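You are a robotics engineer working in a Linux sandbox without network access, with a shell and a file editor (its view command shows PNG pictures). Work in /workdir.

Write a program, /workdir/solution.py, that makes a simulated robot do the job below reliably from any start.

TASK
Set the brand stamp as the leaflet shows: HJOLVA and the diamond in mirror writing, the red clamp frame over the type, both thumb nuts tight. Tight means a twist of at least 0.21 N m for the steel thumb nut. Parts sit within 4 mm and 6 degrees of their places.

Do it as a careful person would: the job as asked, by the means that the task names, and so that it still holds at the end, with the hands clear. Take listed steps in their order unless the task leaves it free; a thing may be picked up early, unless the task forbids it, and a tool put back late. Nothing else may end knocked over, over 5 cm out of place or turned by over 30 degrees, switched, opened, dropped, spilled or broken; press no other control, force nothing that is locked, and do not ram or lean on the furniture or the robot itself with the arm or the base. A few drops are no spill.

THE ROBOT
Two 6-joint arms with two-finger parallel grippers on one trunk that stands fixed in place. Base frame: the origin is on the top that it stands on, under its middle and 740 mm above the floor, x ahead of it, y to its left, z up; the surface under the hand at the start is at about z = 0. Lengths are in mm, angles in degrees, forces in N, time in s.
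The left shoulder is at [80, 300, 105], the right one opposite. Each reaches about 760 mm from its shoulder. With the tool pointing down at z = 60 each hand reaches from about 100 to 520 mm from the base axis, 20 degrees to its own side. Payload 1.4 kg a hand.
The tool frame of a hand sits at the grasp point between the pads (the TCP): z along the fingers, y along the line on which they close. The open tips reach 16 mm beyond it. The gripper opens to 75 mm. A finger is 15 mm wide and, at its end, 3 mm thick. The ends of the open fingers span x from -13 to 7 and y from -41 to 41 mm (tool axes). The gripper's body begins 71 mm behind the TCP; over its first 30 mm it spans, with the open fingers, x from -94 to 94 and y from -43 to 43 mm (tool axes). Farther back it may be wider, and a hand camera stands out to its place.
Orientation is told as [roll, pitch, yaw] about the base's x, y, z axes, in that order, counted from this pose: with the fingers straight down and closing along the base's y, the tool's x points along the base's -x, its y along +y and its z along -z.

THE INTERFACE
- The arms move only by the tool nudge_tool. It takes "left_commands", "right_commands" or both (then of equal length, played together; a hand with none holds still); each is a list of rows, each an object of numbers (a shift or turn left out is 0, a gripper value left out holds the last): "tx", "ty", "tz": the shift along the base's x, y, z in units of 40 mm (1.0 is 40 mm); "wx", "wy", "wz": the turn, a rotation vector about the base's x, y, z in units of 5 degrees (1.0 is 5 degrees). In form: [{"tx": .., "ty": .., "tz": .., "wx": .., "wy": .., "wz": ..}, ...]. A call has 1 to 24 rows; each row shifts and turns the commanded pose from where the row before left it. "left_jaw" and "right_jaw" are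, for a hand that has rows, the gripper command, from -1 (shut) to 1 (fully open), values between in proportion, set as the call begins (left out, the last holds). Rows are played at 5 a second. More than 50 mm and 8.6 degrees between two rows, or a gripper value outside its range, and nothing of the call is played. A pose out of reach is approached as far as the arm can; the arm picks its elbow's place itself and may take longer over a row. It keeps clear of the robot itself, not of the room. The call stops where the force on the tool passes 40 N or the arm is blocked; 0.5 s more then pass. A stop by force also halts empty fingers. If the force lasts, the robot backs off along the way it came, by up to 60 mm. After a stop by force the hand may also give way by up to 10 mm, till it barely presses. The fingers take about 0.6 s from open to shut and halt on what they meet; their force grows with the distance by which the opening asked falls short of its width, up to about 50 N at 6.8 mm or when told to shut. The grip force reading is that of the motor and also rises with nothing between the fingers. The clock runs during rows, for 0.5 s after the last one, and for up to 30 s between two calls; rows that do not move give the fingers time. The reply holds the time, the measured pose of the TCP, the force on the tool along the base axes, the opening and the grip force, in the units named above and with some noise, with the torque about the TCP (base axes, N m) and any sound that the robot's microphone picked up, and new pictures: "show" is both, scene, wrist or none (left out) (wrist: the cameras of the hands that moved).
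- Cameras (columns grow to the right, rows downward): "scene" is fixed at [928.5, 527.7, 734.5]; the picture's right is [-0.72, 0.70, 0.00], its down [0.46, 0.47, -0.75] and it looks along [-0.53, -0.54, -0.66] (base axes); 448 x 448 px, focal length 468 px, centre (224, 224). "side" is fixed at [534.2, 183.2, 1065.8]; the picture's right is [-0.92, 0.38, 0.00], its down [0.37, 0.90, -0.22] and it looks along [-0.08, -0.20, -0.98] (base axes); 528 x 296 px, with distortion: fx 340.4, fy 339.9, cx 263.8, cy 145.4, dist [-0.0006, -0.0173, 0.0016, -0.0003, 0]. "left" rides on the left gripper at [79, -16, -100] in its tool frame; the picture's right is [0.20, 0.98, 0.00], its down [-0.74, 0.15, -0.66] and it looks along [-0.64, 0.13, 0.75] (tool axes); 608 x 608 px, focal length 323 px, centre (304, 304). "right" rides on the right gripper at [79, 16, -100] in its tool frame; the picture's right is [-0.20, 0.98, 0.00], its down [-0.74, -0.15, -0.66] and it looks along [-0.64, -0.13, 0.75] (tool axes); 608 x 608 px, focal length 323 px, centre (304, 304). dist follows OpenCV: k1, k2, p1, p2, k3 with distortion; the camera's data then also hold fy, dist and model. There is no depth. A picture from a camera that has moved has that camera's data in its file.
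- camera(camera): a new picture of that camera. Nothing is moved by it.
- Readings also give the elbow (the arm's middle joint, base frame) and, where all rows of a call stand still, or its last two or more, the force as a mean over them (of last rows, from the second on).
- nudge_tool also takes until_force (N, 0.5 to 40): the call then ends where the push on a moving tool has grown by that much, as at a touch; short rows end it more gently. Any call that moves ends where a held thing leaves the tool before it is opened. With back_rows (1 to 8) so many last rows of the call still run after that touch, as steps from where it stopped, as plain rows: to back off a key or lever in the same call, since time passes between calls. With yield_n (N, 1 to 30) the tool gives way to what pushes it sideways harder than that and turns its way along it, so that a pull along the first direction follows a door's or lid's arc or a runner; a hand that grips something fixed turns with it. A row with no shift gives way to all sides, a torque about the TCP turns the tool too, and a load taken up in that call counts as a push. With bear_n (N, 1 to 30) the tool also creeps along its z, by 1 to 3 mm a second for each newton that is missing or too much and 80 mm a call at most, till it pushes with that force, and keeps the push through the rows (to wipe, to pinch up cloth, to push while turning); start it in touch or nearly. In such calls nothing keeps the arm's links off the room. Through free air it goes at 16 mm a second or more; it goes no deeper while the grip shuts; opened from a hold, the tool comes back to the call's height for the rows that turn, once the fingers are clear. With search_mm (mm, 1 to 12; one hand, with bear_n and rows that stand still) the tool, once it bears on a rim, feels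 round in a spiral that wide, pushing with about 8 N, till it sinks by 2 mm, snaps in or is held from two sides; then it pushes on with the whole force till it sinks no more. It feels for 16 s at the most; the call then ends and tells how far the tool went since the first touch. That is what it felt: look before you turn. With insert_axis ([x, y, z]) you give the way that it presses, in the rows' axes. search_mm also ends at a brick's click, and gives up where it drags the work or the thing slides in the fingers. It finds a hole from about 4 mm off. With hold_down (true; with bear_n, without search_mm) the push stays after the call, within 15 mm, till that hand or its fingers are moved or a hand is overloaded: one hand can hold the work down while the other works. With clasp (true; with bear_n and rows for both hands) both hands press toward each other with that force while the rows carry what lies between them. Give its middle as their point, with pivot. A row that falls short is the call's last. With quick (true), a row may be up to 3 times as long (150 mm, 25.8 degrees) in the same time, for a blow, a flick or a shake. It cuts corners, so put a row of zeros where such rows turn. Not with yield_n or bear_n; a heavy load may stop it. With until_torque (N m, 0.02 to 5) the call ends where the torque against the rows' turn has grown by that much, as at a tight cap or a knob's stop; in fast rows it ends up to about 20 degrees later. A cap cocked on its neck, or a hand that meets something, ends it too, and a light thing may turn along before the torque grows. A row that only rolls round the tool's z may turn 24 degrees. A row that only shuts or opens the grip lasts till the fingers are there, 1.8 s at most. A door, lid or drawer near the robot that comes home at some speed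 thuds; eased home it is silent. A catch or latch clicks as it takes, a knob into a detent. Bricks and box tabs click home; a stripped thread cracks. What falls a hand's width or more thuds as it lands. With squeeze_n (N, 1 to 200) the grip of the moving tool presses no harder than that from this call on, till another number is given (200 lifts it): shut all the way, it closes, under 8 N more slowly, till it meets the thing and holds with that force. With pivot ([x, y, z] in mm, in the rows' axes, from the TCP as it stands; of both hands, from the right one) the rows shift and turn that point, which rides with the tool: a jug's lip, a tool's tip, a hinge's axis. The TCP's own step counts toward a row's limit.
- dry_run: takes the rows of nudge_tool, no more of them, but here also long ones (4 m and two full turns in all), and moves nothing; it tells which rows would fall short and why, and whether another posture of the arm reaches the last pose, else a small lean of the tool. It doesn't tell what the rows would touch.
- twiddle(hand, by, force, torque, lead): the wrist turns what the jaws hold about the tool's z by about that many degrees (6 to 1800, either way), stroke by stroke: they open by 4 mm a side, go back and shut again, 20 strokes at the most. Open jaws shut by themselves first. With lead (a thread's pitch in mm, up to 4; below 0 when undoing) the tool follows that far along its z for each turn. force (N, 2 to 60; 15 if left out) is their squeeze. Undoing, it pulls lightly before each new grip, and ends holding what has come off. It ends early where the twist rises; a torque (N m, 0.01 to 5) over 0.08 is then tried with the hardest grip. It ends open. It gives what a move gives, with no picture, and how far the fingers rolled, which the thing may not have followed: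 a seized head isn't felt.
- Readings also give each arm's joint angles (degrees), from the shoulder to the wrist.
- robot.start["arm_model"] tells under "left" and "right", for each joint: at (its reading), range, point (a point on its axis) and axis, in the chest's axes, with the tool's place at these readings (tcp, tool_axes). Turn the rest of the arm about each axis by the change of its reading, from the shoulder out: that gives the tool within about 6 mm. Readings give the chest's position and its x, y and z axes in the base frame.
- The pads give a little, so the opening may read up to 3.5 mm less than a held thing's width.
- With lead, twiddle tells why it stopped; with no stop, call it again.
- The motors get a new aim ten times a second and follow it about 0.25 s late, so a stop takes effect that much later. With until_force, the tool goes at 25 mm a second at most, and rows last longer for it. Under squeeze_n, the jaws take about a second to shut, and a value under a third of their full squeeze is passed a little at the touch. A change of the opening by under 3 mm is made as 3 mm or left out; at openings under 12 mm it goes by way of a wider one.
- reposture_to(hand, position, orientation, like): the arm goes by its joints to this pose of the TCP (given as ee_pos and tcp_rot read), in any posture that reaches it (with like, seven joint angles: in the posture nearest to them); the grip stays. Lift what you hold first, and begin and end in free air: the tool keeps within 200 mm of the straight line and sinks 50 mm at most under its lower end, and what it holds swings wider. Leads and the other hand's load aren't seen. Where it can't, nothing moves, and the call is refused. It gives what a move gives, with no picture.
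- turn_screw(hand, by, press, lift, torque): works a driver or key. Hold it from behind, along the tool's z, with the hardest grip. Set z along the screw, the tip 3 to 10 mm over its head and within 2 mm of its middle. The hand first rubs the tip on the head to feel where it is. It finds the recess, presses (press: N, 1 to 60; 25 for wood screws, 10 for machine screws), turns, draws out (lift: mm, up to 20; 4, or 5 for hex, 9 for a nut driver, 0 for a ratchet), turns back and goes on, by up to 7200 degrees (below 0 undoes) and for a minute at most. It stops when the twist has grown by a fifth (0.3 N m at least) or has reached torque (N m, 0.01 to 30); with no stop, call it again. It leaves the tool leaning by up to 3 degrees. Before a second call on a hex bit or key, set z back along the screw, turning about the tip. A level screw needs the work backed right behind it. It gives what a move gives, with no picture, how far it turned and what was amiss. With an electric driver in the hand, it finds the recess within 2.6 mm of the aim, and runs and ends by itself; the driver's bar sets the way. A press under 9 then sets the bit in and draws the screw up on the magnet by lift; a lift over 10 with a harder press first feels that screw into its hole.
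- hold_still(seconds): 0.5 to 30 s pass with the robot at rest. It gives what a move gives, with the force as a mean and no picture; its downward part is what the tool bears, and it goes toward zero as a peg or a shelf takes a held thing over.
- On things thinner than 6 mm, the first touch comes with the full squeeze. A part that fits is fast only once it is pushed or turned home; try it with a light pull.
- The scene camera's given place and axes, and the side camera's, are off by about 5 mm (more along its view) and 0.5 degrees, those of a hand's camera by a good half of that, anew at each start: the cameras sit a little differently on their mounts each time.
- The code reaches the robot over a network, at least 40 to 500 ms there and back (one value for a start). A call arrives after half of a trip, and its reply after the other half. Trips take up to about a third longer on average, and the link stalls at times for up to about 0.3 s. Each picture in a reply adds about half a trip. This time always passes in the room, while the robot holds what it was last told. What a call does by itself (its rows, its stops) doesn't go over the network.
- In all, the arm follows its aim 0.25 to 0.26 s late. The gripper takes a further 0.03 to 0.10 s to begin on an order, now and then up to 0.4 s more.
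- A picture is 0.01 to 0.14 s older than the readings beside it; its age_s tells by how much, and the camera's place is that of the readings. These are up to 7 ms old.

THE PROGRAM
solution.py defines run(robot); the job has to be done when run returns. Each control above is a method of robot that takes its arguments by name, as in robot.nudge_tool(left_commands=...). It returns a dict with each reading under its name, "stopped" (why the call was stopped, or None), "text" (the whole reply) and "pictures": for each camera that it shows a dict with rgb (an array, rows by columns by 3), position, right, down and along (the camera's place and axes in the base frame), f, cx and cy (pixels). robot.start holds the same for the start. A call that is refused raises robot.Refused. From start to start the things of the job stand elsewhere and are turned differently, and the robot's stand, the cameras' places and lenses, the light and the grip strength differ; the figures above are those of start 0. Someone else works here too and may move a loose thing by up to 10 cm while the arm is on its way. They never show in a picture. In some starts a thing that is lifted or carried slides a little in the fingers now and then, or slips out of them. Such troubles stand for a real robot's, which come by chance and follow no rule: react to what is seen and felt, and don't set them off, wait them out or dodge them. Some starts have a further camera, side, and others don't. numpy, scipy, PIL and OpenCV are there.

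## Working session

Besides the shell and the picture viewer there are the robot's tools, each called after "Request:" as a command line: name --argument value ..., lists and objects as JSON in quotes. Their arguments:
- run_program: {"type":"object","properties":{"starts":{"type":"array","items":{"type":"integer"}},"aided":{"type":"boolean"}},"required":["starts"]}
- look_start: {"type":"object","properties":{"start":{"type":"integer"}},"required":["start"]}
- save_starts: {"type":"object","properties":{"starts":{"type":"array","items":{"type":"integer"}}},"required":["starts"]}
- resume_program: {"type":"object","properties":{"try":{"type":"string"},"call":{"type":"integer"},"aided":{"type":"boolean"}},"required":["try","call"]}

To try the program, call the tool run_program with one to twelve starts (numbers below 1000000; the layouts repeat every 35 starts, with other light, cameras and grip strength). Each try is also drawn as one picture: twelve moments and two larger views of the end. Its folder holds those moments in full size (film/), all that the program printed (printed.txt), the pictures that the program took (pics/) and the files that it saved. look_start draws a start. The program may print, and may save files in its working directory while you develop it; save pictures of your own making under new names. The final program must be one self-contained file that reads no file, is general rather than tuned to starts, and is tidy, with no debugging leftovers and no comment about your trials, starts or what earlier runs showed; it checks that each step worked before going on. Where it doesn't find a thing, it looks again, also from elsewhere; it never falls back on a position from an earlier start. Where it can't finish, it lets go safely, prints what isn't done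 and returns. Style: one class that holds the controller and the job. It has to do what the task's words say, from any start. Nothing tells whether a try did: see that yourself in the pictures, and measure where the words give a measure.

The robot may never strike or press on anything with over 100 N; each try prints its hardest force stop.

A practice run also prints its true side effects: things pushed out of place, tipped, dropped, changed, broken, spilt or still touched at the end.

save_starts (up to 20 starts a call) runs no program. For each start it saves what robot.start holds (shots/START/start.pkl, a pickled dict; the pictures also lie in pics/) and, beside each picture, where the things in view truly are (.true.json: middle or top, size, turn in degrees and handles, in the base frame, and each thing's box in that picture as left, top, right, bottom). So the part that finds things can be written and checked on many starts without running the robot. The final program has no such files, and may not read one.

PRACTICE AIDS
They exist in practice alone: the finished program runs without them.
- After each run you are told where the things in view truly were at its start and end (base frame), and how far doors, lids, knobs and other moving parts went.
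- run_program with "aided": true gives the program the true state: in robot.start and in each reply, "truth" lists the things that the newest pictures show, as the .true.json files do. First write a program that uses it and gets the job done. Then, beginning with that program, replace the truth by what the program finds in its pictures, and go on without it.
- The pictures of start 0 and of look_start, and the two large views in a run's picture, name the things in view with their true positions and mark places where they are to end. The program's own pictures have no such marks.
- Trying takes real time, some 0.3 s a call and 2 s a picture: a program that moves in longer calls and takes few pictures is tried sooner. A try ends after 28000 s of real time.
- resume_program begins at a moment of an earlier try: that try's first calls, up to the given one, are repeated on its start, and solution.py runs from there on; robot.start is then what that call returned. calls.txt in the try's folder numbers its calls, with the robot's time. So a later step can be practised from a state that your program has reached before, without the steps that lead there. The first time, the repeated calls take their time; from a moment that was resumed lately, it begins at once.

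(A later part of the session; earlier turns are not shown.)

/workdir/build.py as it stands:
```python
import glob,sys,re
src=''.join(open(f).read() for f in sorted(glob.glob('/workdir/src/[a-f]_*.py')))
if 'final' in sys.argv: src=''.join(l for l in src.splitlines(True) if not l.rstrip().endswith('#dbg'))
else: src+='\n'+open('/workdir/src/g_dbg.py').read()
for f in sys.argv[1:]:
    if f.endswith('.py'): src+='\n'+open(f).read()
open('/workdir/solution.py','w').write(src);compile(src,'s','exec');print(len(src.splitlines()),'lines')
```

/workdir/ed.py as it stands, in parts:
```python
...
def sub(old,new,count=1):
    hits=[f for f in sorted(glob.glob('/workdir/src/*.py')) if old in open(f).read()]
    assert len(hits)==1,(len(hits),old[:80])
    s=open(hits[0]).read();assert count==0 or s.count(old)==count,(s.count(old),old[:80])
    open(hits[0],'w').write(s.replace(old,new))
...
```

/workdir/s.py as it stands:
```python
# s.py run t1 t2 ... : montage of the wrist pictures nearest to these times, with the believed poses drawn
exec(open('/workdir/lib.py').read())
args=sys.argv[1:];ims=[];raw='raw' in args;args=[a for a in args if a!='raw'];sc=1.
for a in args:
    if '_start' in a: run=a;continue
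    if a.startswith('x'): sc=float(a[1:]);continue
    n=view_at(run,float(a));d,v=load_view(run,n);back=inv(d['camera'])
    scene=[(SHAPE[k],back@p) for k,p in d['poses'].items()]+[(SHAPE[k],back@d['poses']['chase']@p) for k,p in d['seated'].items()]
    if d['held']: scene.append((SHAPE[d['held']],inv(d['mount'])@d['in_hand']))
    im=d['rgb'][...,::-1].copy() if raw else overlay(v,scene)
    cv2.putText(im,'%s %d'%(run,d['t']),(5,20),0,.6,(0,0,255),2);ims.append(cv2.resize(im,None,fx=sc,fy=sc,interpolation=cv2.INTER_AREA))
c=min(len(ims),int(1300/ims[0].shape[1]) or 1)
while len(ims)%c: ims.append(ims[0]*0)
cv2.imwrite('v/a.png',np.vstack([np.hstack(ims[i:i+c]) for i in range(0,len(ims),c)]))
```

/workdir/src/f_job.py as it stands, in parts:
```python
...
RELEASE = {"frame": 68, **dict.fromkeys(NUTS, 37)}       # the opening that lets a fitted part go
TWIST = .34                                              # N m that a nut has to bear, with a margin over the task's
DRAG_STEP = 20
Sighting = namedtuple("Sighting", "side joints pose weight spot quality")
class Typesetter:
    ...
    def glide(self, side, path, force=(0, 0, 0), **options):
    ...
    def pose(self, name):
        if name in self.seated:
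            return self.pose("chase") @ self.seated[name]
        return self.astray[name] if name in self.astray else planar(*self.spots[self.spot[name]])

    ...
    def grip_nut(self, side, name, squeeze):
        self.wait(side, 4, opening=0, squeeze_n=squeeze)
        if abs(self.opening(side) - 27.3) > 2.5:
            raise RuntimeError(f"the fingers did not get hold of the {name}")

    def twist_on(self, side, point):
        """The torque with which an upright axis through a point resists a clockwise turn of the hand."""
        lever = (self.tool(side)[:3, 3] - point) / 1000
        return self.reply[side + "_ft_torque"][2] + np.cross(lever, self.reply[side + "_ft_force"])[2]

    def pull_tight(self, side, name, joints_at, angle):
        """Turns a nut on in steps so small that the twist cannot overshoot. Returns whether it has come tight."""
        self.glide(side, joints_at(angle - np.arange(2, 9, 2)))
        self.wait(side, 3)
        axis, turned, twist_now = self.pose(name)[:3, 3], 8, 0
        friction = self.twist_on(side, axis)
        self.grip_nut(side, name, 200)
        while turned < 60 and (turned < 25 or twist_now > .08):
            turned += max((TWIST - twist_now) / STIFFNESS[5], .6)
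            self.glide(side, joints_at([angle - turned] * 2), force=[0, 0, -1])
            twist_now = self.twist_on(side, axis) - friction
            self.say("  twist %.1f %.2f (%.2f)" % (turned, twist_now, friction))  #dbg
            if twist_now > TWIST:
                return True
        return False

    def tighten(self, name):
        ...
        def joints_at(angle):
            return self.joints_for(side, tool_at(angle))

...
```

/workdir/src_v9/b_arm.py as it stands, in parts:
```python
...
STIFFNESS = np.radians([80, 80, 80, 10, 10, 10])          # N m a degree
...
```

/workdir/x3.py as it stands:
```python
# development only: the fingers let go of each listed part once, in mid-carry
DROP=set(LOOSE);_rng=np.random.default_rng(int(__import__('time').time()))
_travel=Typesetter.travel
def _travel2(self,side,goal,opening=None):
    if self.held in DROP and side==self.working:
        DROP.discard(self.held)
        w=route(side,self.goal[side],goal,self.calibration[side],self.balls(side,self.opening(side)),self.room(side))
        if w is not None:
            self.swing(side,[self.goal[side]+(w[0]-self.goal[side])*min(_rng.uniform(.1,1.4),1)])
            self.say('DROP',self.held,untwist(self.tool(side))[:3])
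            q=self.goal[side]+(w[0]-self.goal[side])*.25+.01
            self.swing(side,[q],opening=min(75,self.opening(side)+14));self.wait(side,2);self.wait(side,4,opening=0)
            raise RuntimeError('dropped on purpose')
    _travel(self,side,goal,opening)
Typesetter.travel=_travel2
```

```bash
cd /workdir; grep -E "free|twist|SOUND|STOP|TROUBLE|STROKE" runs/037_start75/log.txt | cut -c1-120
```

```text
 609 STROKE nut 1 16.6 ['left', 10, np.int64(528), np.int64(352)]
 847   STOP the left arm was stopped: stopped in row 13 (left hand): the torque grew by the amount asked; the commanded 
 855 free 0.03078784595611488 [(-46.0, 33.0)]
 858   twist 8.6 0.08 raw 0.11 hand -0.27 d6 0.16 [(-46.0, 33.0)]
 859   twist 9.2 0.13 raw 0.16 hand -0.26 d6 0.26 [(-47.0, 33.0)]
 860   twist 9.8 0.23 raw 0.26 hand -0.36 d6 0.35 [(-47.0, 33.0)]
 862   twist 10.4 0.29 raw 0.32 hand -0.87 d6 0.37 [(-47.0, 33.0)]
 863   twist 11.0 0.32 raw 0.35 hand -1.37 d6 0.39 [(-48.0, 33.0)]
 864   twist 11.6 0.26 raw 0.30 hand -1.87 d6 0.40 [(-48.0, 33.0)]
 865   twist 12.2 0.32 raw 0.35 hand -2.47 d6 0.40 [(-49.0, 33.0)]
 866   twist 12.8 0.35 raw 0.38 hand -2.98 d6 0.42 [(-49.0, 33.0)]
 868   twist 13.4 0.34 raw 0.37 hand -3.56 d6 0.42 [(-50.0, 33.0)]
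 869   twist 14.0 0.39 raw 0.42 hand -4.16 d6 0.42 [(-50.0, 33.0)]
 870   twist 14.6 0.37 raw 0.41 hand -4.67 d6 0.44 [(-51.0, 33.0)]
 871   twist 15.2 0.40 raw 0.43 hand -5.07 d6 0.47 [(-51.0, 33.0)]
 872   twist 15.8 0.35 raw 0.39 hand -5.37 d6 0.52 [(-51.0, 33.0)]
 874   twist 16.4 0.43 raw 0.46 hand -6.17 d6 0.48 [(-52.0, 33.0)]
 875   twist 17.0 0.45 raw 0.48 hand -6.47 d6 0.53 [(-52.0, 33.0)]
 876   twist 17.6 0.52 raw 0.55 hand -7.06 d6 0.53 [(-53.0, 33.0)]
 877   twist 18.2 0.49 raw 0.52 hand -7.47 d6 0.56 [(-53.0, 33.0)]
 878   twist 18.8 0.51 raw 0.54 hand -7.97 d6 0.58 [(-53.0, 33.0)]
 880   twist 19.4 0.49 raw 0.52 hand -8.67 d6 0.56 [(-54.0, 33.0)]
 881   twist 20.0 0.50 raw 0.53 hand -8.97 d6 0.61 [(-54.0, 33.0)]
 882   twist 20.6 0.46 raw 0.49 hand -9.78 d6 0.57 [(-54.0, 33.0)]
 883   twist 21.2 0.44 raw 0.47 hand -10.68 d6 0.52 [(-54.0, 33.0)]
 884   twist 21.8 0.46 raw 0.49 hand -11.17 d6 0.55 [(-54.0, 33.0)]
 886   twist 22.4 0.39 raw 0.42 hand -11.77 d6 0.55 [(-54.0, 33.0)]
 887   twist 23.9 0.43 raw 0.46 hand -13.37 d6 0.52 [(-54.0, 33.0)]
 888   twist 25.4 0.47 raw 0.50 hand -14.78 d6 0.53 [(-55.0, 33.0)]
 889   twist 26.9 0.49 raw 0.52 hand -16.08 d6 0.56 [(-55.0, 33.0)]
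 890   twist 28.4 0.52 raw 0.55 hand -17.57 d6 0.56 [(-55.0, 33.0)]
 892   twist 29.9 0.61 raw 0.64 hand -18.59 d6 0.64 [(-55.0, 33.0)]
 893   twist 31.4 0.59 raw 0.62 hand -19.90 d6 0.67 [(-55.0, 33.0)]
 894   twist 32.9 0.58 raw 0.61 hand -21.40 d6 0.66 [(-56.0, 33.0)]
 895   twist 34.4 0.53 raw 0.56 hand -23.09 d6 0.63 [(-56.0, 33.0)]
 896   twist 35.9 0.47 raw 0.50 hand -24.80 d6 0.59 [(-56.0, 33.0)]
 898   twist 37.4 0.47 raw 0.50 hand -26.40 d6 0.57 [(-56.0, 33.0)]
 899   twist 38.9 0.44 raw 0.47 hand -28.23 d6 0.50 [(-56.0, 33.0)]
 900   twist 40.4 0.43 raw 0.46 hand -29.53 d6 0.54 [(-56.0, 33.0)]
 901   twist 41.9 0.48 raw 0.51 hand -31.03 d6 0.53 [(-56.0, 33.0)]
 902   twist 43.4 0.55 raw 0.58 hand -32.14 d6 0.60 [(-57.0, 33.0)]
 904   twist 44.9 0.53 raw 0.56 hand -33.44 d6 0.63 [(-57.0, 33.0)]
 905   twist 46.4 0.59 raw 0.62 hand -34.73 d6 0.67 [(-57.0, 33.0)]
 906   twist 47.9 0.61 raw 0.64 hand -35.81 d6 0.74 [(-57.0, 33.0)]
 907   twist 49.4 0.62 raw 0.65 hand -37.24 d6 0.75 [(-57.0, 33.0)]
 909   twist 50.9 0.62 raw 0.65 hand -38.42 d6 0.81 [(-57.0, 33.0)]
 910   twist 52.4 0.63 raw 0.66 hand -40.45 d6 0.71 [(-58.0, 33.0)]
 911   twist 53.9 0.62 raw 0.65 hand -42.25 d6 0.66 [(-58.0, 33.0)]
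 912   twist 55.4 0.53 raw 0.56 hand -43.75 d6 0.65 [(-58.0, 33.0)]
 913   twist 56.9 0.48 raw 0.51 hand -45.58 d6 0.59 [(-58.0, 33.0)]
 915   twist 58.4 0.47 raw 0.50 hand -46.94 d6 0.62 [(-58.0, 33.0)]
 916   twist 59.9 0.55 raw 0.58 hand -48.35 d6 0.64 [(-58.0, 33.0)]
 917   twist 61.4 0.57 raw 0.60 hand -49.53 d6 0.70 [(-59.0, 33.0)]
 918   twist 62.9 0.60 raw 0.63 hand -51.03 d6 0.70 [(-59.0, 33.0)]
 919   twist 64.4 0.67 raw 0.70 hand -52.23 d6 0.74 [(-59.0, 33.0)]
 921   twist 65.9 0.61 raw 0.64 hand -53.54 d6 0.77 [(-59.0, 33.0)]
 922   twist 67.4 0.62 raw 0.65 hand -55.22 d6 0.75 [(-59.0, 33.0)]
 923   twist 68.9 0.58 raw 0.61 hand -57.01 d6 0.71 [(-60.0, 33.0)]
 924   twist 70.4 0.53 raw 0.56 hand -58.97 d6 0.64 [(-60.0, 33.0)]
 925   twist 71.9 0.47 raw 0.50 hand -60.89 d6 0.56 [(-60.0, 33.0)]
 927   twist 73.4 0.37 raw 0.40 hand -62.48 d6 0.56 [(-60.0, 33.0)]
 928   twist 74.9 0.42 raw 0.45 hand -64.28 d6 0.50 [(-60.0, 33.0)]
 929   twist 76.4 0.44 raw 0.47 hand -65.48 d6 0.56 [(-60.0, 33.0)]
 952 TROUBLE the left arm was stopped: stopped in row 10 (left hand): the held thing left the tool; the commanded pose i
1021 STROKE nut 2 18.3 ['right', 10, np.int64(224), np.int64(48)]
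1071 TROUBLE the fingers did not get hold of the nut 2
1075 STROKE nut 2 20.1 ['right', 10, np.int64(576), np.int64(408)]
1267   STOP the right arm was stopped: stopped in row 23 (right hand): the torque grew by the amount asked; the commande
1276 free 0.04241607749735998 [(89.0, 33.0)]
1279   twist 8.6 0.11 raw 0.15 hand -0.16 d6 0.20 [(89.0, 33.0)]
1280   twist 9.2 0.23 raw 0.27 hand -0.22 d6 0.28 [(89.0, 33.0)]
1282   twist 9.8 0.23 raw 0.27 hand -0.30 d6 0.37 [(89.0, 33.0)]
1283   twist 10.4 0.25 raw 0.29 hand -0.54 d6 0.45 [(89.0, 33.0)]
1284   twist 11.0 0.34 raw 0.39 hand -1.13 d6 0.45 [(88.0, 33.0)]
1285   twist 11.6 0.31 raw 0.36 hand -1.52 d6 0.50 [(88.0, 33.0)]
1286   twist 12.2 0.36 raw 0.41 hand -2.01 d6 0.52 [(88.0, 33.0)]
1288   twist 12.8 0.35 raw 0.39 hand -2.78 d6 0.48 [(87.0, 33.0)]
1289   twist 13.4 0.38 raw 0.42 hand -2.96 d6 0.55 [(87.0, 33.0)]
1290   twist 14.0 0.40 raw 0.44 hand -3.54 d6 0.55 [(86.0, 33.0)]
1291   twist 14.6 0.43 raw 0.47 hand -4.05 d6 0.57 [(86.0, 33.0)]
1292   twist 15.2 0.45 raw 0.49 hand -4.52 d6 0.59 [(85.0, 33.0)]
1294   twist 15.8 0.46 raw 0.50 hand -5.12 d6 0.60 [(85.0, 33.0)]
1295   twist 16.4 0.49 raw 0.53 hand -5.72 d6 0.60 [(84.0, 33.0)]
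1296   twist 17.0 0.52 raw 0.56 hand -6.11 d6 0.64 [(84.0, 33.0)]
1297   twist 17.6 0.53 raw 0.57 hand -6.59 d6 0.65 [(84.0, 33.0)]
1298   twist 18.2 0.52 raw 0.57 hand -7.16 d6 0.66 [(83.0, 33.0)]
1300   twist 18.8 0.55 raw 0.59 hand -7.64 d6 0.67 [(83.0, 33.0)]
1301   twist 19.4 0.57 raw 0.61 hand -8.13 d6 0.69 [(82.0, 33.0)]
1302   twist 20.0 0.53 raw 0.57 hand -8.71 d6 0.69 [(82.0, 33.0)]
1303   twist 20.6 0.52 raw 0.57 hand -9.29 d6 0.69 [(82.0, 33.0)]
1304   twist 21.2 0.53 raw 0.57 hand -9.98 d6 0.67 [(82.0, 33.0)]
1306   twist 21.8 0.48 raw 0.52 hand -10.68 d6 0.65 [(82.0, 33.0)]
1307   twist 22.4 0.47 raw 0.52 hand -11.16 d6 0.68 [(82.0, 33.0)]
1308   twist 23.9 0.46 raw 0.50 hand -13.15 d6 0.58 [(82.0, 33.0)]
1309   twist 25.4 0.43 raw 0.47 hand -14.74 d6 0.56 [(81.0, 33.0)]
1310   twist 26.9 0.46 raw 0.50 hand -16.22 d6 0.56 [(81.0, 33.0)]
1312   twist 28.4 0.43 raw 0.47 hand -17.63 d6 0.58 [(81.0, 33.0)]
1313   twist 29.9 0.46 raw 0.50 hand -18.91 d6 0.61 [(81.0, 33.0)]
1314   twist 31.4 0.53 raw 0.57 hand -19.90 d6 0.70 [(81.0, 33.0)]
1315   twist 32.9 0.55 raw 0.59 hand -21.30 d6 0.71 [(81.0, 33.0)]
1316   twist 34.4 0.56 raw 0.60 hand -22.78 d6 0.71 [(81.0, 33.0)]
1318   twist 35.9 0.55 raw 0.59 hand -24.39 d6 0.69 [(80.0, 33.0)]
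1319   twist 37.4 0.51 raw 0.55 hand -26.06 d6 0.67 [(80.0, 33.0)]
1320   twist 38.9 0.54 raw 0.58 hand -28.04 d6 0.59 [(80.0, 33.0)]
1321   twist 40.4 0.40 raw 0.44 hand -29.82 d6 0.54 [(80.0, 33.0)]
1322   twist 41.9 0.44 raw 0.48 hand -31.02 d6 0.59 [(80.0, 33.0)]
1324   twist 43.4 0.45 raw 0.49 hand -32.41 d6 0.61 [(80.0, 33.0)]
1325   twist 44.9 0.52 raw 0.56 hand -33.61 d6 0.65 [(80.0, 33.0)]
1326   twist 46.4 0.53 raw 0.57 hand -34.99 d6 0.67 [(79.0, 33.0)]
1327   twist 47.9 0.60 raw 0.64 hand -36.19 d6 0.72 [(79.0, 33.0)]
1328   twist 49.4 0.65 raw 0.69 hand -37.69 d6 0.72 [(79.0, 33.0)]
1330   twist 50.9 0.62 raw 0.66 hand -39.09 d6 0.72 [(79.0, 33.0)]
1331   twist 52.4 0.67 raw 0.71 hand -40.17 d6 0.80 [(79.0, 33.0)]
1332   twist 53.9 0.58 raw 0.62 hand -42.06 d6 0.74 [(78.0, 33.0)]
1333   twist 55.4 0.55 raw 0.59 hand -43.84 d6 0.68 [(78.0, 33.0)]
1334   twist 56.9 0.53 raw 0.57 hand -45.50 d6 0.66 [(78.0, 33.0)]
1336   twist 58.4 0.43 raw 0.47 hand -47.30 d6 0.61 [(78.0, 33.0)]
1337   twist 59.9 0.49 raw 0.53 hand -48.70 d6 0.63 [(78.0, 33.0)]
1338   twist 61.4 0.55 raw 0.59 hand -49.98 d6 0.67 [(78.0, 33.0)]
1339   twist 62.9 0.56 raw 0.60 hand -51.08 d6 0.73 [(78.0, 33.0)]
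1340   twist 64.4 0.60 raw 0.64 hand -52.46 d6 0.74 [(77.0, 33.0)]
1342   twist 65.9 0.61 raw 0.65 hand -53.74 d6 0.78 [(77.0, 33.0)]
1343   twist 67.4 0.64 raw 0.68 hand -55.21 d6 0.79 [(77.0, 33.0)]
1344   twist 68.9 0.64 raw 0.68 hand -56.81 d6 0.78 [(77.0, 33.0)]
1345   twist 70.4 0.53 raw 0.57 hand -58.67 d6 0.72 [(77.0, 33.0)]
1346   twist 71.9 0.40 raw 0.44 hand -61.53 d6 0.49 [(77.0, 33.0)]
1348   twist 73.4 0.44 raw 0.48 hand -62.41 d6 0.60 [(76.0, 33.0)]
1349   twist 74.9 0.52 raw 0.56 hand -63.57 d6 0.67 [(76.0, 33.0)]
1350   twist 76.4 0.54 raw 0.58 hand -64.95 d6 0.69 [(76.0, 33.0)]
```

```bash
cd /workdir; cat > p26.py <<'E'
from ed import *
sub('''TWIST = .34                                              # N m that a nut has to bear, with a margin over the task's
''','''TWIST, LEAST_TWIST = .43, .34                            # N m aimed at, and enough if the pads slip; the readings are rough
''')
sub('''        axis, turned, twist_now = self.pose(name)[:3, 3], 8, 0
        friction = self.twist_on(side, axis)
        self.grip_nut(side, name, 200)
        while turned < 60 and (turned < 25 or twist_now > .08):
            turned += max((TWIST - twist_now) / STIFFNESS[5], .6)
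            self.glide(side, joints_at([angle - turned] * 2), force=[0, 0, -1])
            twist_now = self.twist_on(side, axis) - friction
            self.say("  twist %.1f %.2f (%.2f)" % (turned, twist_now, friction))  #dbg
            if twist_now > TWIST:
                return True
        return False
''','''        axis, turned, twists = self.pose(name)[:3, 3], 8, [0]
        friction = self.twist_on(side, axis)
        self.grip_nut(side, name, 200)
        while twists[-1] < TWIST and turned < 60 and (turned < 25 or twists[-1] > .08):
            turned += max((TWIST - twists[-1]) / STIFFNESS[5], .6)
            self.glide(side, joints_at([angle - turned] * 2), force=[0, 0, -1])
            twists.append(self.twist_on(side, axis) - friction)
            self.say("  twist %.1f %.2f (%.2f)" % (turned, twists[-1], friction))  #dbg
        return twists[-1] >= TWIST or np.count_nonzero(np.array(twists) > LEAST_TWIST) > 2
''')
E
python3 p26.py; python3 build.py; grep -n -B3 -A6 "TROUBLE" runs/037_start75/log.txt | cut -c1-170 | sed -n 1,60p; grep -n "def choose_stroke" -A18 src/f_job.py | grep -n "range(4"
```

```text
2467 lines
117- 944   saw nut 2 q 0.92 n 52 s 38 
118- 947   pre [-0.3  0.7 -0.5 -0.3  0.1  0.2]
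119- 948   shut 26.5
120: 952 TROUBLE the left arm was stopped: stopped in row 10 (left hand): the held thing left the tool; the commanded pose is now the measured one
121- 952 CHECKPOINT 221 nut 2
122- 958 look left
123- 958   saw chase q 0.97 n 87 s 3 
124- 958   saw nut 2 q 0.96 n 52 s inf [298.2 -43.9  -7.    1.3   1.8  -0. ]
125- 958 PLAN nut 2 3.5 right [ -2.9  -2.4  18.9   7.  -19.2  39.6] 0.0 52.0 True
126- 968 look right
--
153-1027   chase [ 1.8 -0.9  4.4] 0.01 42
154-1039   stroke 0 [0.02, 0.05, 0.04] [ 3.8 -1.8  0.6  0.2  0.6 -1.1]
155-1057   stroke 1 [0.01, 0.15, 0.12] [ 3.9 -2.2  1.2 -0.   0.1 -1.2]
156:1071 TROUBLE the fingers did not get hold of the nut 2
157-1071 CHECKPOINT 294 nut 2
158-1075 STROKE nut 2 20.1 ['right', 10, np.int64(576), np.int64(408)]
159-1078 look right
160-1078   saw chase q 0.98 n 43 s 6 
161-1078   chase [-0.2  0.5  0.1] -0.30 43
162-1090   stroke 0 [0.0, -0.01, 0.06] [-0.4 -1.1  1.7  0.2 -0.2 -0.5]
9:1239-                for count in range(4, 24):
```

```bash
cd /workdir; python3 build.py x3.py
```

```text
2483 lines
```

Request:
run_program --starts '[76,77,78,79,80,81,82,83]' --aided true

```text
start 76: the program ran to its end; ended at 1635 s after 827 calls; force stops 0; side effects: none; picture: runs/038_start76/film.png
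truly, at the start (base frame, mm): stamp chase middle [380.0, 50.0, 20.0], turned -90.0 degrees; diamond type middle [266.0, -260.0, 18.0], turned -70.0 degrees; letter a type middle [434.0, -257.0, 18.0], turned 130.0 degrees; letter v type middle [295.0, 182.0, 18.0], turned 155.0 degrees; letter l type middle [332.0, -306.0, 18.0], turned -96.0 degrees; letter o type middle [292.0, 436.0, 18.0], turned 149.0 degrees; letter j type middle [429.0, -143.0, 18.0], turned 175.0 degrees; letter h type middle [494.0, 80.0, 18.0], turned -2.0 degrees; clamp frame middle [136.0, 90.0, 5.0], turned -92.0 degrees; steel thumb nut middle [482.0, 158.0, 6.0], turned -22.0 degrees; steel thumb nut middle [229.0, -32.0, 6.0], turned 117.0 degrees; leaflet middle [638.0, 63.0, 133.0], turned -93.0 degrees; trial roll middle [690.0, -500.0, 49.0], turned -130.0 degrees
truly, at the end (base frame, mm): stamp chase middle [380.0, 50.0, 20.0], turned -90.0 degrees; diamond type middle [380.0, 126.0, 28.0], turned -90.0 degrees; letter a type middle [380.0, 103.0, 28.0], turned -90.0 degrees; letter v type middle [380.0, 75.0, 28.0], turned -90.0 degrees; letter l type middle [380.0, 51.0, 28.0], turned -90.0 degrees; letter o type middle [380.0, 26.0, 28.0], turned -90.0 degrees; letter j type middle [380.0, 2.0, 28.0], turned -90.0 degrees; letter h type middle [380.0, -21.0, 28.0], turned -89.0 degrees; clamp frame middle [386.0, 35.0, 48.0], turned -92.0 degrees; steel thumb nut middle [482.0, 158.0, 6.0], turned -22.0 degrees; steel thumb nut middle [229.0, -32.0, 6.0], turned 117.0 degrees
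Trying again: dropped on purpose.
Trying again: dropped on purpose.
Trying again: dropped on purpose.
Trying again: dropped on purpose.
Trying again: dropped on purpose.
Trying again: the right arm was stopped: stopped in row 12 (right hand): the held thing left the tool; the commanded pose is now the measured one.
Trying again: the left arm was stopped: stopped in row 7 (left hand): the held thing left the tool; the commanded pose is now the measured one.
Trying again: dropped on purpose.
Trying again: dropped on purpose.
Trying again: the left arm was stopped: stopped in row 10 (left hand): the held thing left the tool; the commanded pose is now the measured one.
Trying again: dropped on purpose.
Trying again: the diamond does not sit right.
Giving up: the A and the J cannot be found.
Not done: the diamond is not set, the A is not set, the V is not set, the L is not set, the O is not set, the J is not set, the H is not set, the frame is not set, the nut 1 is not set, the nut 2 is not set.

start 77: the program ran to its end; ended at 2528 s after 1368 calls; force stops 0; side effects: none; picture: runs/038_start77/film.png
truly, at the start (base frame, mm): stamp chase middle [401.0, 241.0, 20.0], turned -92.0 degrees; diamond type middle [184.0, 120.0, 18.0], turned 176.0 degrees; letter a type middle [165.0, -92.0, 18.0], turned -175.0 degrees; letter v type middle [156.0, 412.0, 18.0], turned -150.0 degrees; letter l type middle [238.0, -41.0, 18.0], turned 81.0 degrees; letter o type middle [403.0, 502.0, 18.0], turned 108.0 degrees; letter j type middle [399.0, -111.0, 18.0], turned 102.0 degrees; letter h type middle [459.0, 495.0, 18.0], turned 151.0 degrees; clamp frame middle [292.0, 221.0, 5.0], turned -87.0 degrees; steel thumb nut middle [310.0, 416.0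, 6.0], turned 151.0 degrees; steel thumb nut middle [222.0, 243.0, 6.0], turned -174.0 degrees; trial roll middle [690.0, -350.0, 49.0], turned -130.0 degrees
truly, at the end (base frame, mm): stamp chase middle [401.0, 241.0, 20.0], turned -93.0 degrees; diamond type middle [404.0, 317.0, 28.0], turned 87.0 degrees; letter a type middle [403.0, 294.0, 28.0], turned -93.0 degrees; letter v type middle [402.0, 266.0, 28.0], turned -93.0 degrees; letter l type middle [400.0, 242.0, 28.0], turned -93.0 degrees; letter o type middle [399.0, 217.0, 28.0], turned 87.0 degrees; letter j type middle [398.0, 193.0, 28.0], turned -93.0 degrees; letter h type middle [397.0, 170.0, 28.0], turned -93.0 degrees; clamp frame middle [400.0, 242.0, 23.0], turned -93.0 degrees; steel thumb nut middle [406.0, 361.0, 33.0], turned 167.0 degrees; steel thumb nut middle [395.0, 121.0, 33.0], turned -126.0 degrees; leaflet middle [572.0, 190.0, 133.0], turned -86.0 degrees
Trying again: dropped on purpose.
Trying again: the fingers did not get hold of the diamond.
Trying again: the fingers did not get hold of the diamond.
Trying again: dropped on purpose.
Trying again: dropped on purpose.
Trying again: the diamond does not sit right.
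Trying again: dropped on purpose.
Trying again: dropped on purpose.
Trying again: dropped on purpose.
Trying again: dropped on purpose.
Trying again: dropped on purpose.
Trying again: dropped on purpose.
Trying again: the nut 1 is the wrong way up.
Trying again: dropped on purpose.
The stamp is set.

start 78: the program ran to its end; ended at 2118 s after 993 calls; force stops 0; side effects: none; picture: runs/038_start78/film.png
truly, at the start (base frame, mm): stamp chase middle [170.0, 29.0, 20.0], turned -110.0 degrees; diamond type middle [311.0, -224.0, 18.0], turned 126.0 degrees; letter a type middle [498.0, -282.0, 18.0], turned 153.0 degrees; letter v type middle [279.0, 365.0, 18.0], turned -102.0 degrees; letter l type middle [400.0, -141.0, 18.0], turned 47.0 degrees; letter o type middle [168.0, 391.0, 18.0], turned -48.0 degrees; letter j type middle [373.0, -218.0, 18.0], turned 118.0 degrees; letter h type middle [341.0, 220.0, 18.0], turned 59.0 degrees; clamp frame middle [362.0, 42.0, 5.0], turned -72.0 degrees; steel thumb nut middle [371.0, 362.0, 6.0], turned -112.0 degrees; steel thumb nut middle [180.0, -241.0, 6.0], turned 77.0 degrees; leaflet middle [638.0, 96.0, 133.0], turned -85.0 degrees; trial roll middle [690.0, -500.0, 49.0], turned -130.0 degrees
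truly, at the end (base frame, mm): stamp chase middle [171.0, 29.0, 20.0], turned -110.0 degrees; diamond type middle [196.0, 101.0, 28.0], turned 70.0 degrees; letter a type middle [188.0, 79.0, 28.0], turned -110.0 degrees; letter v type middle [179.0, 53.0, 28.0], turned -110.0 degrees; letter l type middle [171.0, 31.0, 28.0], turned -110.0 degrees; letter o type middle [162.0, 7.0, 28.0], turned 70.0 degrees; letter j type middle [154.0, -16.0, 28.0], turned -110.0 degrees; letter h type middle [147.0, -37.0, 28.0], turned -110.0 degrees; clamp frame middle [170.0, 30.0, 23.0], turned -110.0 degrees; steel thumb nut middle [211.0, 142.0, 33.0], turned -180.0 degrees; steel thumb nut middle [130.0, -84.0, 33.0], turned -165.0 degrees; leaflet middle [638.0, 96.0, 133.0], turned -85.0 degrees
Trying again: dropped on purpose.
Trying again: dropped on purpose.
Trying again: dropped on purpose.
Trying again: dropped on purpose.
Trying again: dropped on purpose.
Trying again: dropped on purpose.
Trying again: dropped on purpose.
Trying again: dropped on purpose.
Trying again: dropped on purpose.
Trying again: dropped on purpose.
The stamp is set.

start 79: the program ran to its end; ended at 2044 s after 986 calls; force stops 0; side effects: none; picture: runs/038_start79/film.png
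truly, at the start (base frame, mm): stamp chase middle [387.0, 56.0, 20.0], turned 89.0 degrees; diamond type middle [173.0, -14.0, 18.0], turned 66.0 degrees; letter a type middle [301.0, -131.0, 18.0], turned -129.0 degrees; letter v type middle [321.0, 408.0, 18.0], turned 102.0 degrees; letter l type middle [463.0, -101.0, 18.0], turned 73.0 degrees; letter o type middle [479.0, 7.0, 18.0], turned -153.0 degrees; letter j type middle [174.0, -120.0, 18.0], turned -47.0 degrees; letter h type middle [497.0, 156.0, 18.0], turned 72.0 degrees; clamp frame middle [190.0, 224.0, 5.0], turned 91.0 degrees; steel thumb nut middle [300.0, 66.0, 6.0], turned 53.0 degrees; steel thumb nut middle [493.0, -185.0, 6.0], turned 107.0 degrees; leaflet middle [649.0, 97.0, 133.0], turned -92.0 degrees; trial roll middle [690.0, -500.0, 49.0], turned -130.0 degrees
truly, at the end (base frame, mm): stamp chase middle [387.0, 55.0, 20.0], turned 89.0 degrees; diamond type middle [386.0, -21.0, 28.0], turned 89.0 degrees; letter a type middle [386.0, 3.0, 28.0], turned 89.0 degrees; letter v type middle [386.0, 30.0, 28.0], turned 89.0 degrees; letter l type middle [386.0, 54.0, 28.0], turned 89.0 degrees; letter o type middle [387.0, 79.0, 28.0], turned 89.0 degrees; letter j type middle [387.0, 103.0, 28.0], turned 89.0 degrees; letter h type middle [387.0, 126.0, 28.0], turned 89.0 degrees; clamp frame middle [386.0, 56.0, 23.0], turned 89.0 degrees; steel thumb nut middle [388.0, 175.0, 33.0], turned 175.0 degrees; steel thumb nut middle [385.0, -65.0, 33.0], turned 168.0 degrees; leaflet middle [649.0, 97.0, 133.0], turned -92.0 degrees
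Trying again: dropped on purpose.
Trying again: dropped on purpose.
Trying again: dropped on purpose.
Trying again: dropped on purpose.
Trying again: dropped on purpose.
Trying again: dropped on purpose.
Trying again: dropped on purpose.
Trying again: dropped on purpose.
Trying again: dropped on purpose.
Trying again: dropped on purpose.
The stamp is set.

start 80: the program ran to its end; ended at 1977 s after 885 calls; force stops 0; side effects: none; picture: runs/038_start80/film.png
truly, at the start (base frame, mm): stamp chase middle [306.0, 83.0, 20.0], turned -10.0 degrees; diamond type middle [609.0, 161.0, 18.0], turned -134.0 degrees; letter a type middle [491.0, 114.0, 18.0], turned -154.0 degrees; letter v type middle [123.0, -9.0, 18.0], turned 56.0 degrees; letter l type middle [662.0, 88.0, 18.0], turned -136.0 degrees; letter o type middle [406.0, -121.0, 18.0], turned 29.0 degrees; letter j type middle [467.0, 197.0, 18.0], turned -175.0 degrees; letter h type middle [113.0, 86.0, 18.0], turned -18.0 degrees; clamp frame middle [376.0, -34.0, 5.0], turned -1.0 degrees; steel thumb nut middle [297.0, 187.0, 6.0], turned -18.0 degrees; steel thumb nut middle [461.0, -179.0, 6.0], turned -131.0 degrees; leaflet middle [478.0, 340.0, 133.0], turned -4.0 degrees
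truly, at the end (base frame, mm): stamp chase middle [306.0, 83.0, 20.0], turned -10.0 degrees; diamond type middle [231.0, 96.0, 28.0], turned 170.0 degrees; letter a type middle [254.0, 92.0, 28.0], turned -10.0 degrees; letter v type middle [281.0, 87.0, 28.0], turned -10.0 degrees; letter l type middle [305.0, 83.0, 28.0], turned -10.0 degrees; letter o type middle [329.0, 79.0, 28.0], turned 170.0 degrees; letter j type middle [353.0, 75.0, 28.0], turned -10.0 degrees; letter h type middle [375.0, 71.0, 28.0], turned 170.0 degrees; clamp frame middle [305.0, 83.0, 23.0], turned -10.0 degrees; steel thumb nut middle [187.0, 103.0, 33.0], turned -78.0 degrees; steel thumb nut middle [424.0, 62.0, 33.0], turned -126.0 degrees; leaflet middle [478.0, 340.0, 133.0], turned -4.0 degrees
Trying again: dropped on purpose.
Trying again: dropped on purpose.
Trying again: dropped on purpose.
Trying again: dropped on purpose.
Trying again: dropped on purpose.
Trying again: dropped on purpose.
Trying again: dropped on purpose.
Trying again: dropped on purpose.
Trying again: dropped on purpose.
Trying again: dropped on purpose.
The stamp is set.

start 81: the program ran to its end; ended at 1380 s after 758 calls; force stops 0; side effects: none; picture: runs/038_start81/film.png
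truly, at the start (base frame, mm): stamp chase middle [412.0, 20.0, 20.0], turned 81.0 degrees; diamond type middle [268.0, -130.0, 18.0], turned -153.0 degrees; letter a type middle [420.0, -251.0, 18.0], turned -48.0 degrees; letter v type middle [388.0, 377.0, 18.0], turned 148.0 degrees; letter l type middle [328.0, -228.0, 18.0], turned -140.0 degrees; letter o type middle [386.0, 252.0, 18.0], turned -37.0 degrees; letter j type middle [198.0, -81.0, 18.0], turned 153.0 degrees; letter h type middle [462.0, 270.0, 18.0], turned -6.0 degrees; clamp frame middle [273.0, 122.0, 5.0], turned -95.0 degrees; steel thumb nut middle [172.0, 323.0, 6.0], turned 74.0 degrees; steel thumb nut middle [157.0, 8.0, 6.0], turned 116.0 degrees; leaflet middle [614.0, 17.0, 133.0], turned -86.0 degrees; trial roll middle [690.0, -500.0, 49.0], turned -130.0 degrees
truly, at the end (base frame, mm): stamp chase middle [412.0, 20.0, 20.0], turned 81.0 degrees; diamond type middle [400.0, -55.0, 28.0], turned -99.0 degrees; letter a type middle [403.0, -32.0, 28.0], turned 81.0 degrees; letter v type middle [408.0, -5.0, 28.0], turned 81.0 degrees; letter l type middle [412.0, 19.0, 28.0], turned 81.0 degrees; letter o type middle [416.0, 43.0, 28.0], turned -99.0 degrees; letter j type middle [420.0, 67.0, 28.0], turned 81.0 degrees; letter h type middle [424.0, 89.0, 28.0], turned 81.0 degrees; clamp frame middle [345.0, 33.0, 5.0], turned -100.0 degrees; steel thumb nut middle [172.0, 323.0, 6.0], turned 74.0 degrees; steel thumb nut middle [157.0, 8.0, 6.0], turned 116.0 degrees
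Trying again: dropped on purpose.
Trying again: dropped on purpose.
Trying again: dropped on purpose.
Trying again: the V was not seen under the hand.
Trying again: dropped on purpose.
Trying again: the left arm was stopped: stopped in row 12 (left hand): the held thing left the tool; the commanded pose is now the measured one.
Trying again: dropped on purpose.
Trying again: dropped on purpose.
Trying again: dropped on purpose.
Trying again: dropped on purpose.
Giving up: the chase is out of reach.
Not done: the frame is not set, the nut 1 is not set, the nut 2 is not set.

start 82: the program ran to its end; ended at 2648 s after 1271 calls; force stops 0; side effects: none; picture: runs/038_start82/film.png
truly, at the start (base frame, mm): stamp chase middle [406.0, 97.0, 20.0], turned -138.0 degrees; diamond type middle [269.0, -71.0, 18.0], turned -34.0 degrees; letter a type middle [248.0, 183.0, 18.0], turned 84.0 degrees; letter v type middle [587.0, 144.0, 18.0], turned -123.0 degrees; letter l type middle [500.0, 57.0, 18.0], turned -156.0 degrees; letter o type middle [452.0, 355.0, 18.0], turned 117.0 degrees; letter j type middle [184.0, 246.0, 18.0], turned 55.0 degrees; letter h type middle [605.0, 234.0, 18.0], turned -83.0 degrees; clamp frame middle [320.0, 147.0, 5.0], turned -137.0 degrees; steel thumb nut middle [450.0, 272.0, 6.0], turned 88.0 degrees; steel thumb nut middle [162.0, -63.0, 6.0], turned -169.0 degrees; trial roll middle [276.0, -488.0, 49.0], turned -175.0 degrees; leaflet middle [579.0, -83.0, 133.0], turned -137.0 degrees
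truly, at the end (base frame, mm): stamp chase middle [406.0, 97.0, 20.0], turned -138.0 degrees; diamond type middle [463.0, 148.0, 28.0], turned 42.0 degrees; letter a type middle [445.0, 133.0, 28.0], turned -138.0 degrees; letter v type middle [425.0, 114.0, 28.0], turned -138.0 degrees; letter l type middle [407.0, 98.0, 28.0], turned -138.0 degrees; letter o type middle [388.0, 82.0, 28.0], turned 42.0 degrees; letter j type middle [370.0, 66.0, 28.0], turned -138.0 degrees; letter h type middle [353.0, 50.0, 28.0], turned 41.0 degrees; clamp frame middle [405.0, 97.0, 23.0], turned 42.0 degrees; steel thumb nut middle [496.0, 177.0, 33.0], turned 66.0 degrees; steel thumb nut middle [316.0, 18.0, 33.0], turned 177.0 degrees; trial roll middle [276.0, -488.0, 49.0], turned -175.0 degrees; leaflet middle [579.0, -83.0, 133.0], turned -137.0 degrees
Trying again: dropped on purpose.
Trying again: dropped on purpose.
Trying again: dropped on purpose.
Trying again: dropped on purpose.
Trying again: dropped on purpose.
Trying again: dropped on purpose.
Trying again: the J was not seen under the hand.
Trying again: the J was not seen under the hand.
Trying again: dropped on purpose.
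Trying again: dropped on purpose.
Trying again: dropped on purpose.
Trying again: the nut 1 was not seen under the hand.
Trying again: dropped on purpose.
The stamp is set.

start 83: the program ran to its end; ended at 2006 s after 1027 calls; force stops 0; side effects: none; picture: runs/038_start83/film.png
truly, at the start (base frame, mm): stamp chase middle [366.0, 59.0, 20.0], turned -97.0 degrees; diamond type middle [313.0, -233.0, 18.0], turned -176.0 degrees; letter a type middle [448.0, -149.0, 18.0], turned -150.0 degrees; letter v type middle [181.0, 286.0, 18.0], turned 50.0 degrees; letter l type middle [173.0, -8.0, 18.0], turned 124.0 degrees; letter o type middle [423.0, 265.0, 18.0], turned -25.0 degrees; letter j type middle [364.0, -136.0, 18.0], turned -10.0 degrees; letter h type middle [370.0, 352.0, 18.0], turned -95.0 degrees; clamp frame middle [246.0, 47.0, 5.0], turned -89.0 degrees; steel thumb nut middle [321.0, 269.0, 6.0], turned -19.0 degrees; steel thumb nut middle [106.0, -82.0, 6.0], turned 164.0 degrees; leaflet middle [629.0, 107.0, 133.0], turned -98.0 degrees; trial roll middle [690.0, -500.0, 49.0], turned -130.0 degrees
truly, at the end (base frame, mm): stamp chase middle [366.0, 59.0, 20.0], turned -97.0 degrees; diamond type middle [375.0, 134.0, 28.0], turned 83.0 degrees; letter a type middle [372.0, 111.0, 28.0], turned -97.0 degrees; letter v type middle [369.0, 84.0, 28.0], turned -97.0 degrees; letter l type middle [366.0, 60.0, 28.0], turned -97.0 degrees; letter o type middle [363.0, 35.0, 28.0], turned -97.0 degrees; letter j type middle [360.0, 11.0, 28.0], turned -97.0 degrees; letter h type middle [358.0, -11.0, 28.0], turned -97.0 degrees; clamp frame middle [365.0, 59.0, 23.0], turned -97.0 degrees; steel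 thumb nut middle [380.0, 178.0, 33.0], turned -78.0 degrees; steel thumb nut middle [365.0, -34.0, 42.0], turned 127.0 degrees; leaflet middle [629.0, 107.0, 133.0], turned -98.0 degrees
Trying again: dropped on purpose.
Trying again: dropped on purpose.
Trying again: dropped on purpose.
Trying again: dropped on purpose.
Trying again: dropped on purpose.
Trying again: dropped on purpose.
Trying again: dropped on purpose.
Trying again: dropped on purpose.
Trying again: dropped on purpose.
Trying again: dropped on purpose.
Giving up: the nut 2 cannot be found.
Not done: the nut 2 is not set.
```

```bash
cd /workdir; for s in 76 81 83; do echo "=== $s"; n=$(grep -n DROP runs/038_start$s/log.txt | tail -1 | cut -d: -f1); tail -n +$n runs/038_start$s/log.txt | grep -v -E "blob|  saw|CAL|SD" | head -42 | cut -c1-150; done
```

```text
=== 76
1272 DROP frame [384.4  38.5  90.3]
1276 TROUBLE dropped on purpose
1276 CHECKPOINT 691 frame
1283 look left
1283   no chase q 0.73 n 366 [0.7 0.7]
1283   no chase q 0.73 n 366 [0.7 0.7]
1289 look left
1289   no frame q 0.66 n 125 [0.5 0.9]
1292 look left
1292   no frame q 0.63 n 125 [0.5 0.9]
1292   no A q 0.68 n 31 [0.9 0.8]
1292   no L q 0.68 n 34 [0.9 0.8]
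1292   no O q 0.68 n 44 [0.9 0.8]
1292   no J q 0.68 n 25 [0.8 0.7]
1292   chase [-0.6 -0.1  0.3] -0.19 307
1292   seat H [-0.1 -0.5  0.1 -2.1  0.6  2.3] ray -0.4
1299 look left
1299   no chase q 0.69 n 143 [0.3 0.8]
1299   no A q 0.64 n 42 [0.8 0.6]
1299   no V q 0.64 n 42 [0.9 0.7]
1299   no L q 0.70 n 30 [0.8 0.7]
1299   chase [-0.1  0.4 -0.6] -0.05 167
1299   seat O [ 0.7  0.   0.5  0.7 -0.3 -0.3] ray -0.2
1305 look left
1305   no chase q 0.84 n 211 [0.4 0.2]
1305   no chase q 0.71 n 232 [0.3 0.2]
1305   chase [0. 0. 0.] 0.00 None
1305   seat V [ 0.4  2.3  0.6  3.4 -0.6 -0.9] ray -0.9
1305   no L q 0.70 n 40 [0.9 0.9]
1305   no J q 0.71 n 42 [0.9 0.8]
1311 look left
1311   no chase q 0.80 n 172 [0.2 0.3]
1311   no frame q 0.93 n 29 [0. 1.]
1311   no A q 0.67 n 48 [0.7 0.7]
1311   no L q 0.74 n 46 [0.9 0.8]
1318 look left
1318   no chase q 0.73 n 366 [0.7 0.7]
1318   no A q 0.65 n 54 [0.9 0.7]
1318   no chase q 0.74 n 365 [0.7 0.7]
1318   chase [0. 0. 0.] 0.00 None
1318   seat L [-0.  -0.6  1.2  0.5 -0.2 -0.1] ray -1.2
1318   no J q 0.65 n 26 [0.6 0.6]
=== 81
1346 DROP frame [351.7  27.2  76.5]
1350 TROUBLE dropped on purpose
1350 CHECKPOINT 742 frame
1358 look right
1360 look right
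1360   chase [ 0.1 -0.7 -0.7] -0.16 187
1360   seat diamond [-0.   1.1 -2.  -0.8  0.  -0.3] ray 2.2
1360   chase [ 0.2 -0.8 -0.8] -0.12 194
1360   seat A [ 0.5 -2.1 -3.2  0.7  0.1 -0. ] ray 3.8
1360   chase [ 0.3 -0.8 -0.8] -0.12 194
1360   seat V [ 0.8 -2.1 -2.4  0.2  0.3 -0. ] ray 3.3
1360   no L q 1.00 n 15 [0.7 1. ]
1360   chase [ 0.4 -0.8 -0.9] -0.12 194
1360   seat O [ 1.1 -2.2 -2.7  0.4  0.7 -0.3] ray 3.7
1360   no J q 1.00 n 14 [0.6 1. ]
1360   chase [ 0.5 -0.8 -1. ] -0.12 194
1360   seat H [-0.6  0.6 -1.3 -1.5 -0.5 -0. ] ray 1.5
1365 look right
1365   chase [0.  0.3 0.5] -0.09 244
1365   seat L [ 0.1 -0.6 -1.8 -0.2  0.1 -0.3] ray 1.8
1365   chase [0.1 0.3 0.5] -0.09 244
1365   seat J [-0.3 -1.1 -1.8 -0.2 -0.5  0.5] ray 2.1
1371 look right
1371 CHECKPOINT 754 None
1380 MAP {'chase': [411.8, 20.0, 80.5], 'nut 1': [156.0, 8.5, -1.5], 'nut 2': [171.1, 324.7, -0.5], 'frame': [344.6, 33.0, 79.7]}
=== 83
1696 DROP nut 2 [350.7 -53.4  80.1]
1700 TROUBLE dropped on purpose
1700 CHECKPOINT 909 nut 2
1707 look left
1715 look left
1723 look left
1730 look left
1745 look right
1745   no chase q 0.96 n 28 [0.3 0.9]
1752 look right
1762 look right
1762   no chase q 0.94 n 36 [0.1 0.9]
1773 look left
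1773   no chase q 1.00 n 37 [0.2 0.8]
1781 look left
1792 look left
1802 look left
1802   no nut 2 q 0.79 n 24 [1. 1.]
1812 look left
1812   no chase q 1.00 n 15 [0.  0.6]
1819 look left
1819   no nut 2 q 0.71 n 48 [1. 1.]
1834 look right
1834   no chase q 0.60 n 53 [0.9 0.4]
1842 look right
1850 look right
1858 look right
1868 look right
1880 look left
1887 look left
1896 look left
1905 look left
1919 look right
1930 look right
1930   no chase q 1.00 n 43 [0.  0.6]
1930   no nut 2 q 0.67 n 18 [0.7 1. ]
1939 look right
1952 look left
1965 look left
1965   no chase q 1.00 n 12 [0.  0.8]
1965   no nut 2 q 0.63 n 38 [1. 1.]
1977 look left
```

```bash
cd /workdir; export OMP_NUM_THREADS=1 OPENBLAS_NUM_THREADS=1; rm -f v/a.png; python3 s.py raw x0.7 038_start76 1283 1289 1292 038_start83 1707 1715 1802
```

```text
(no output)
```

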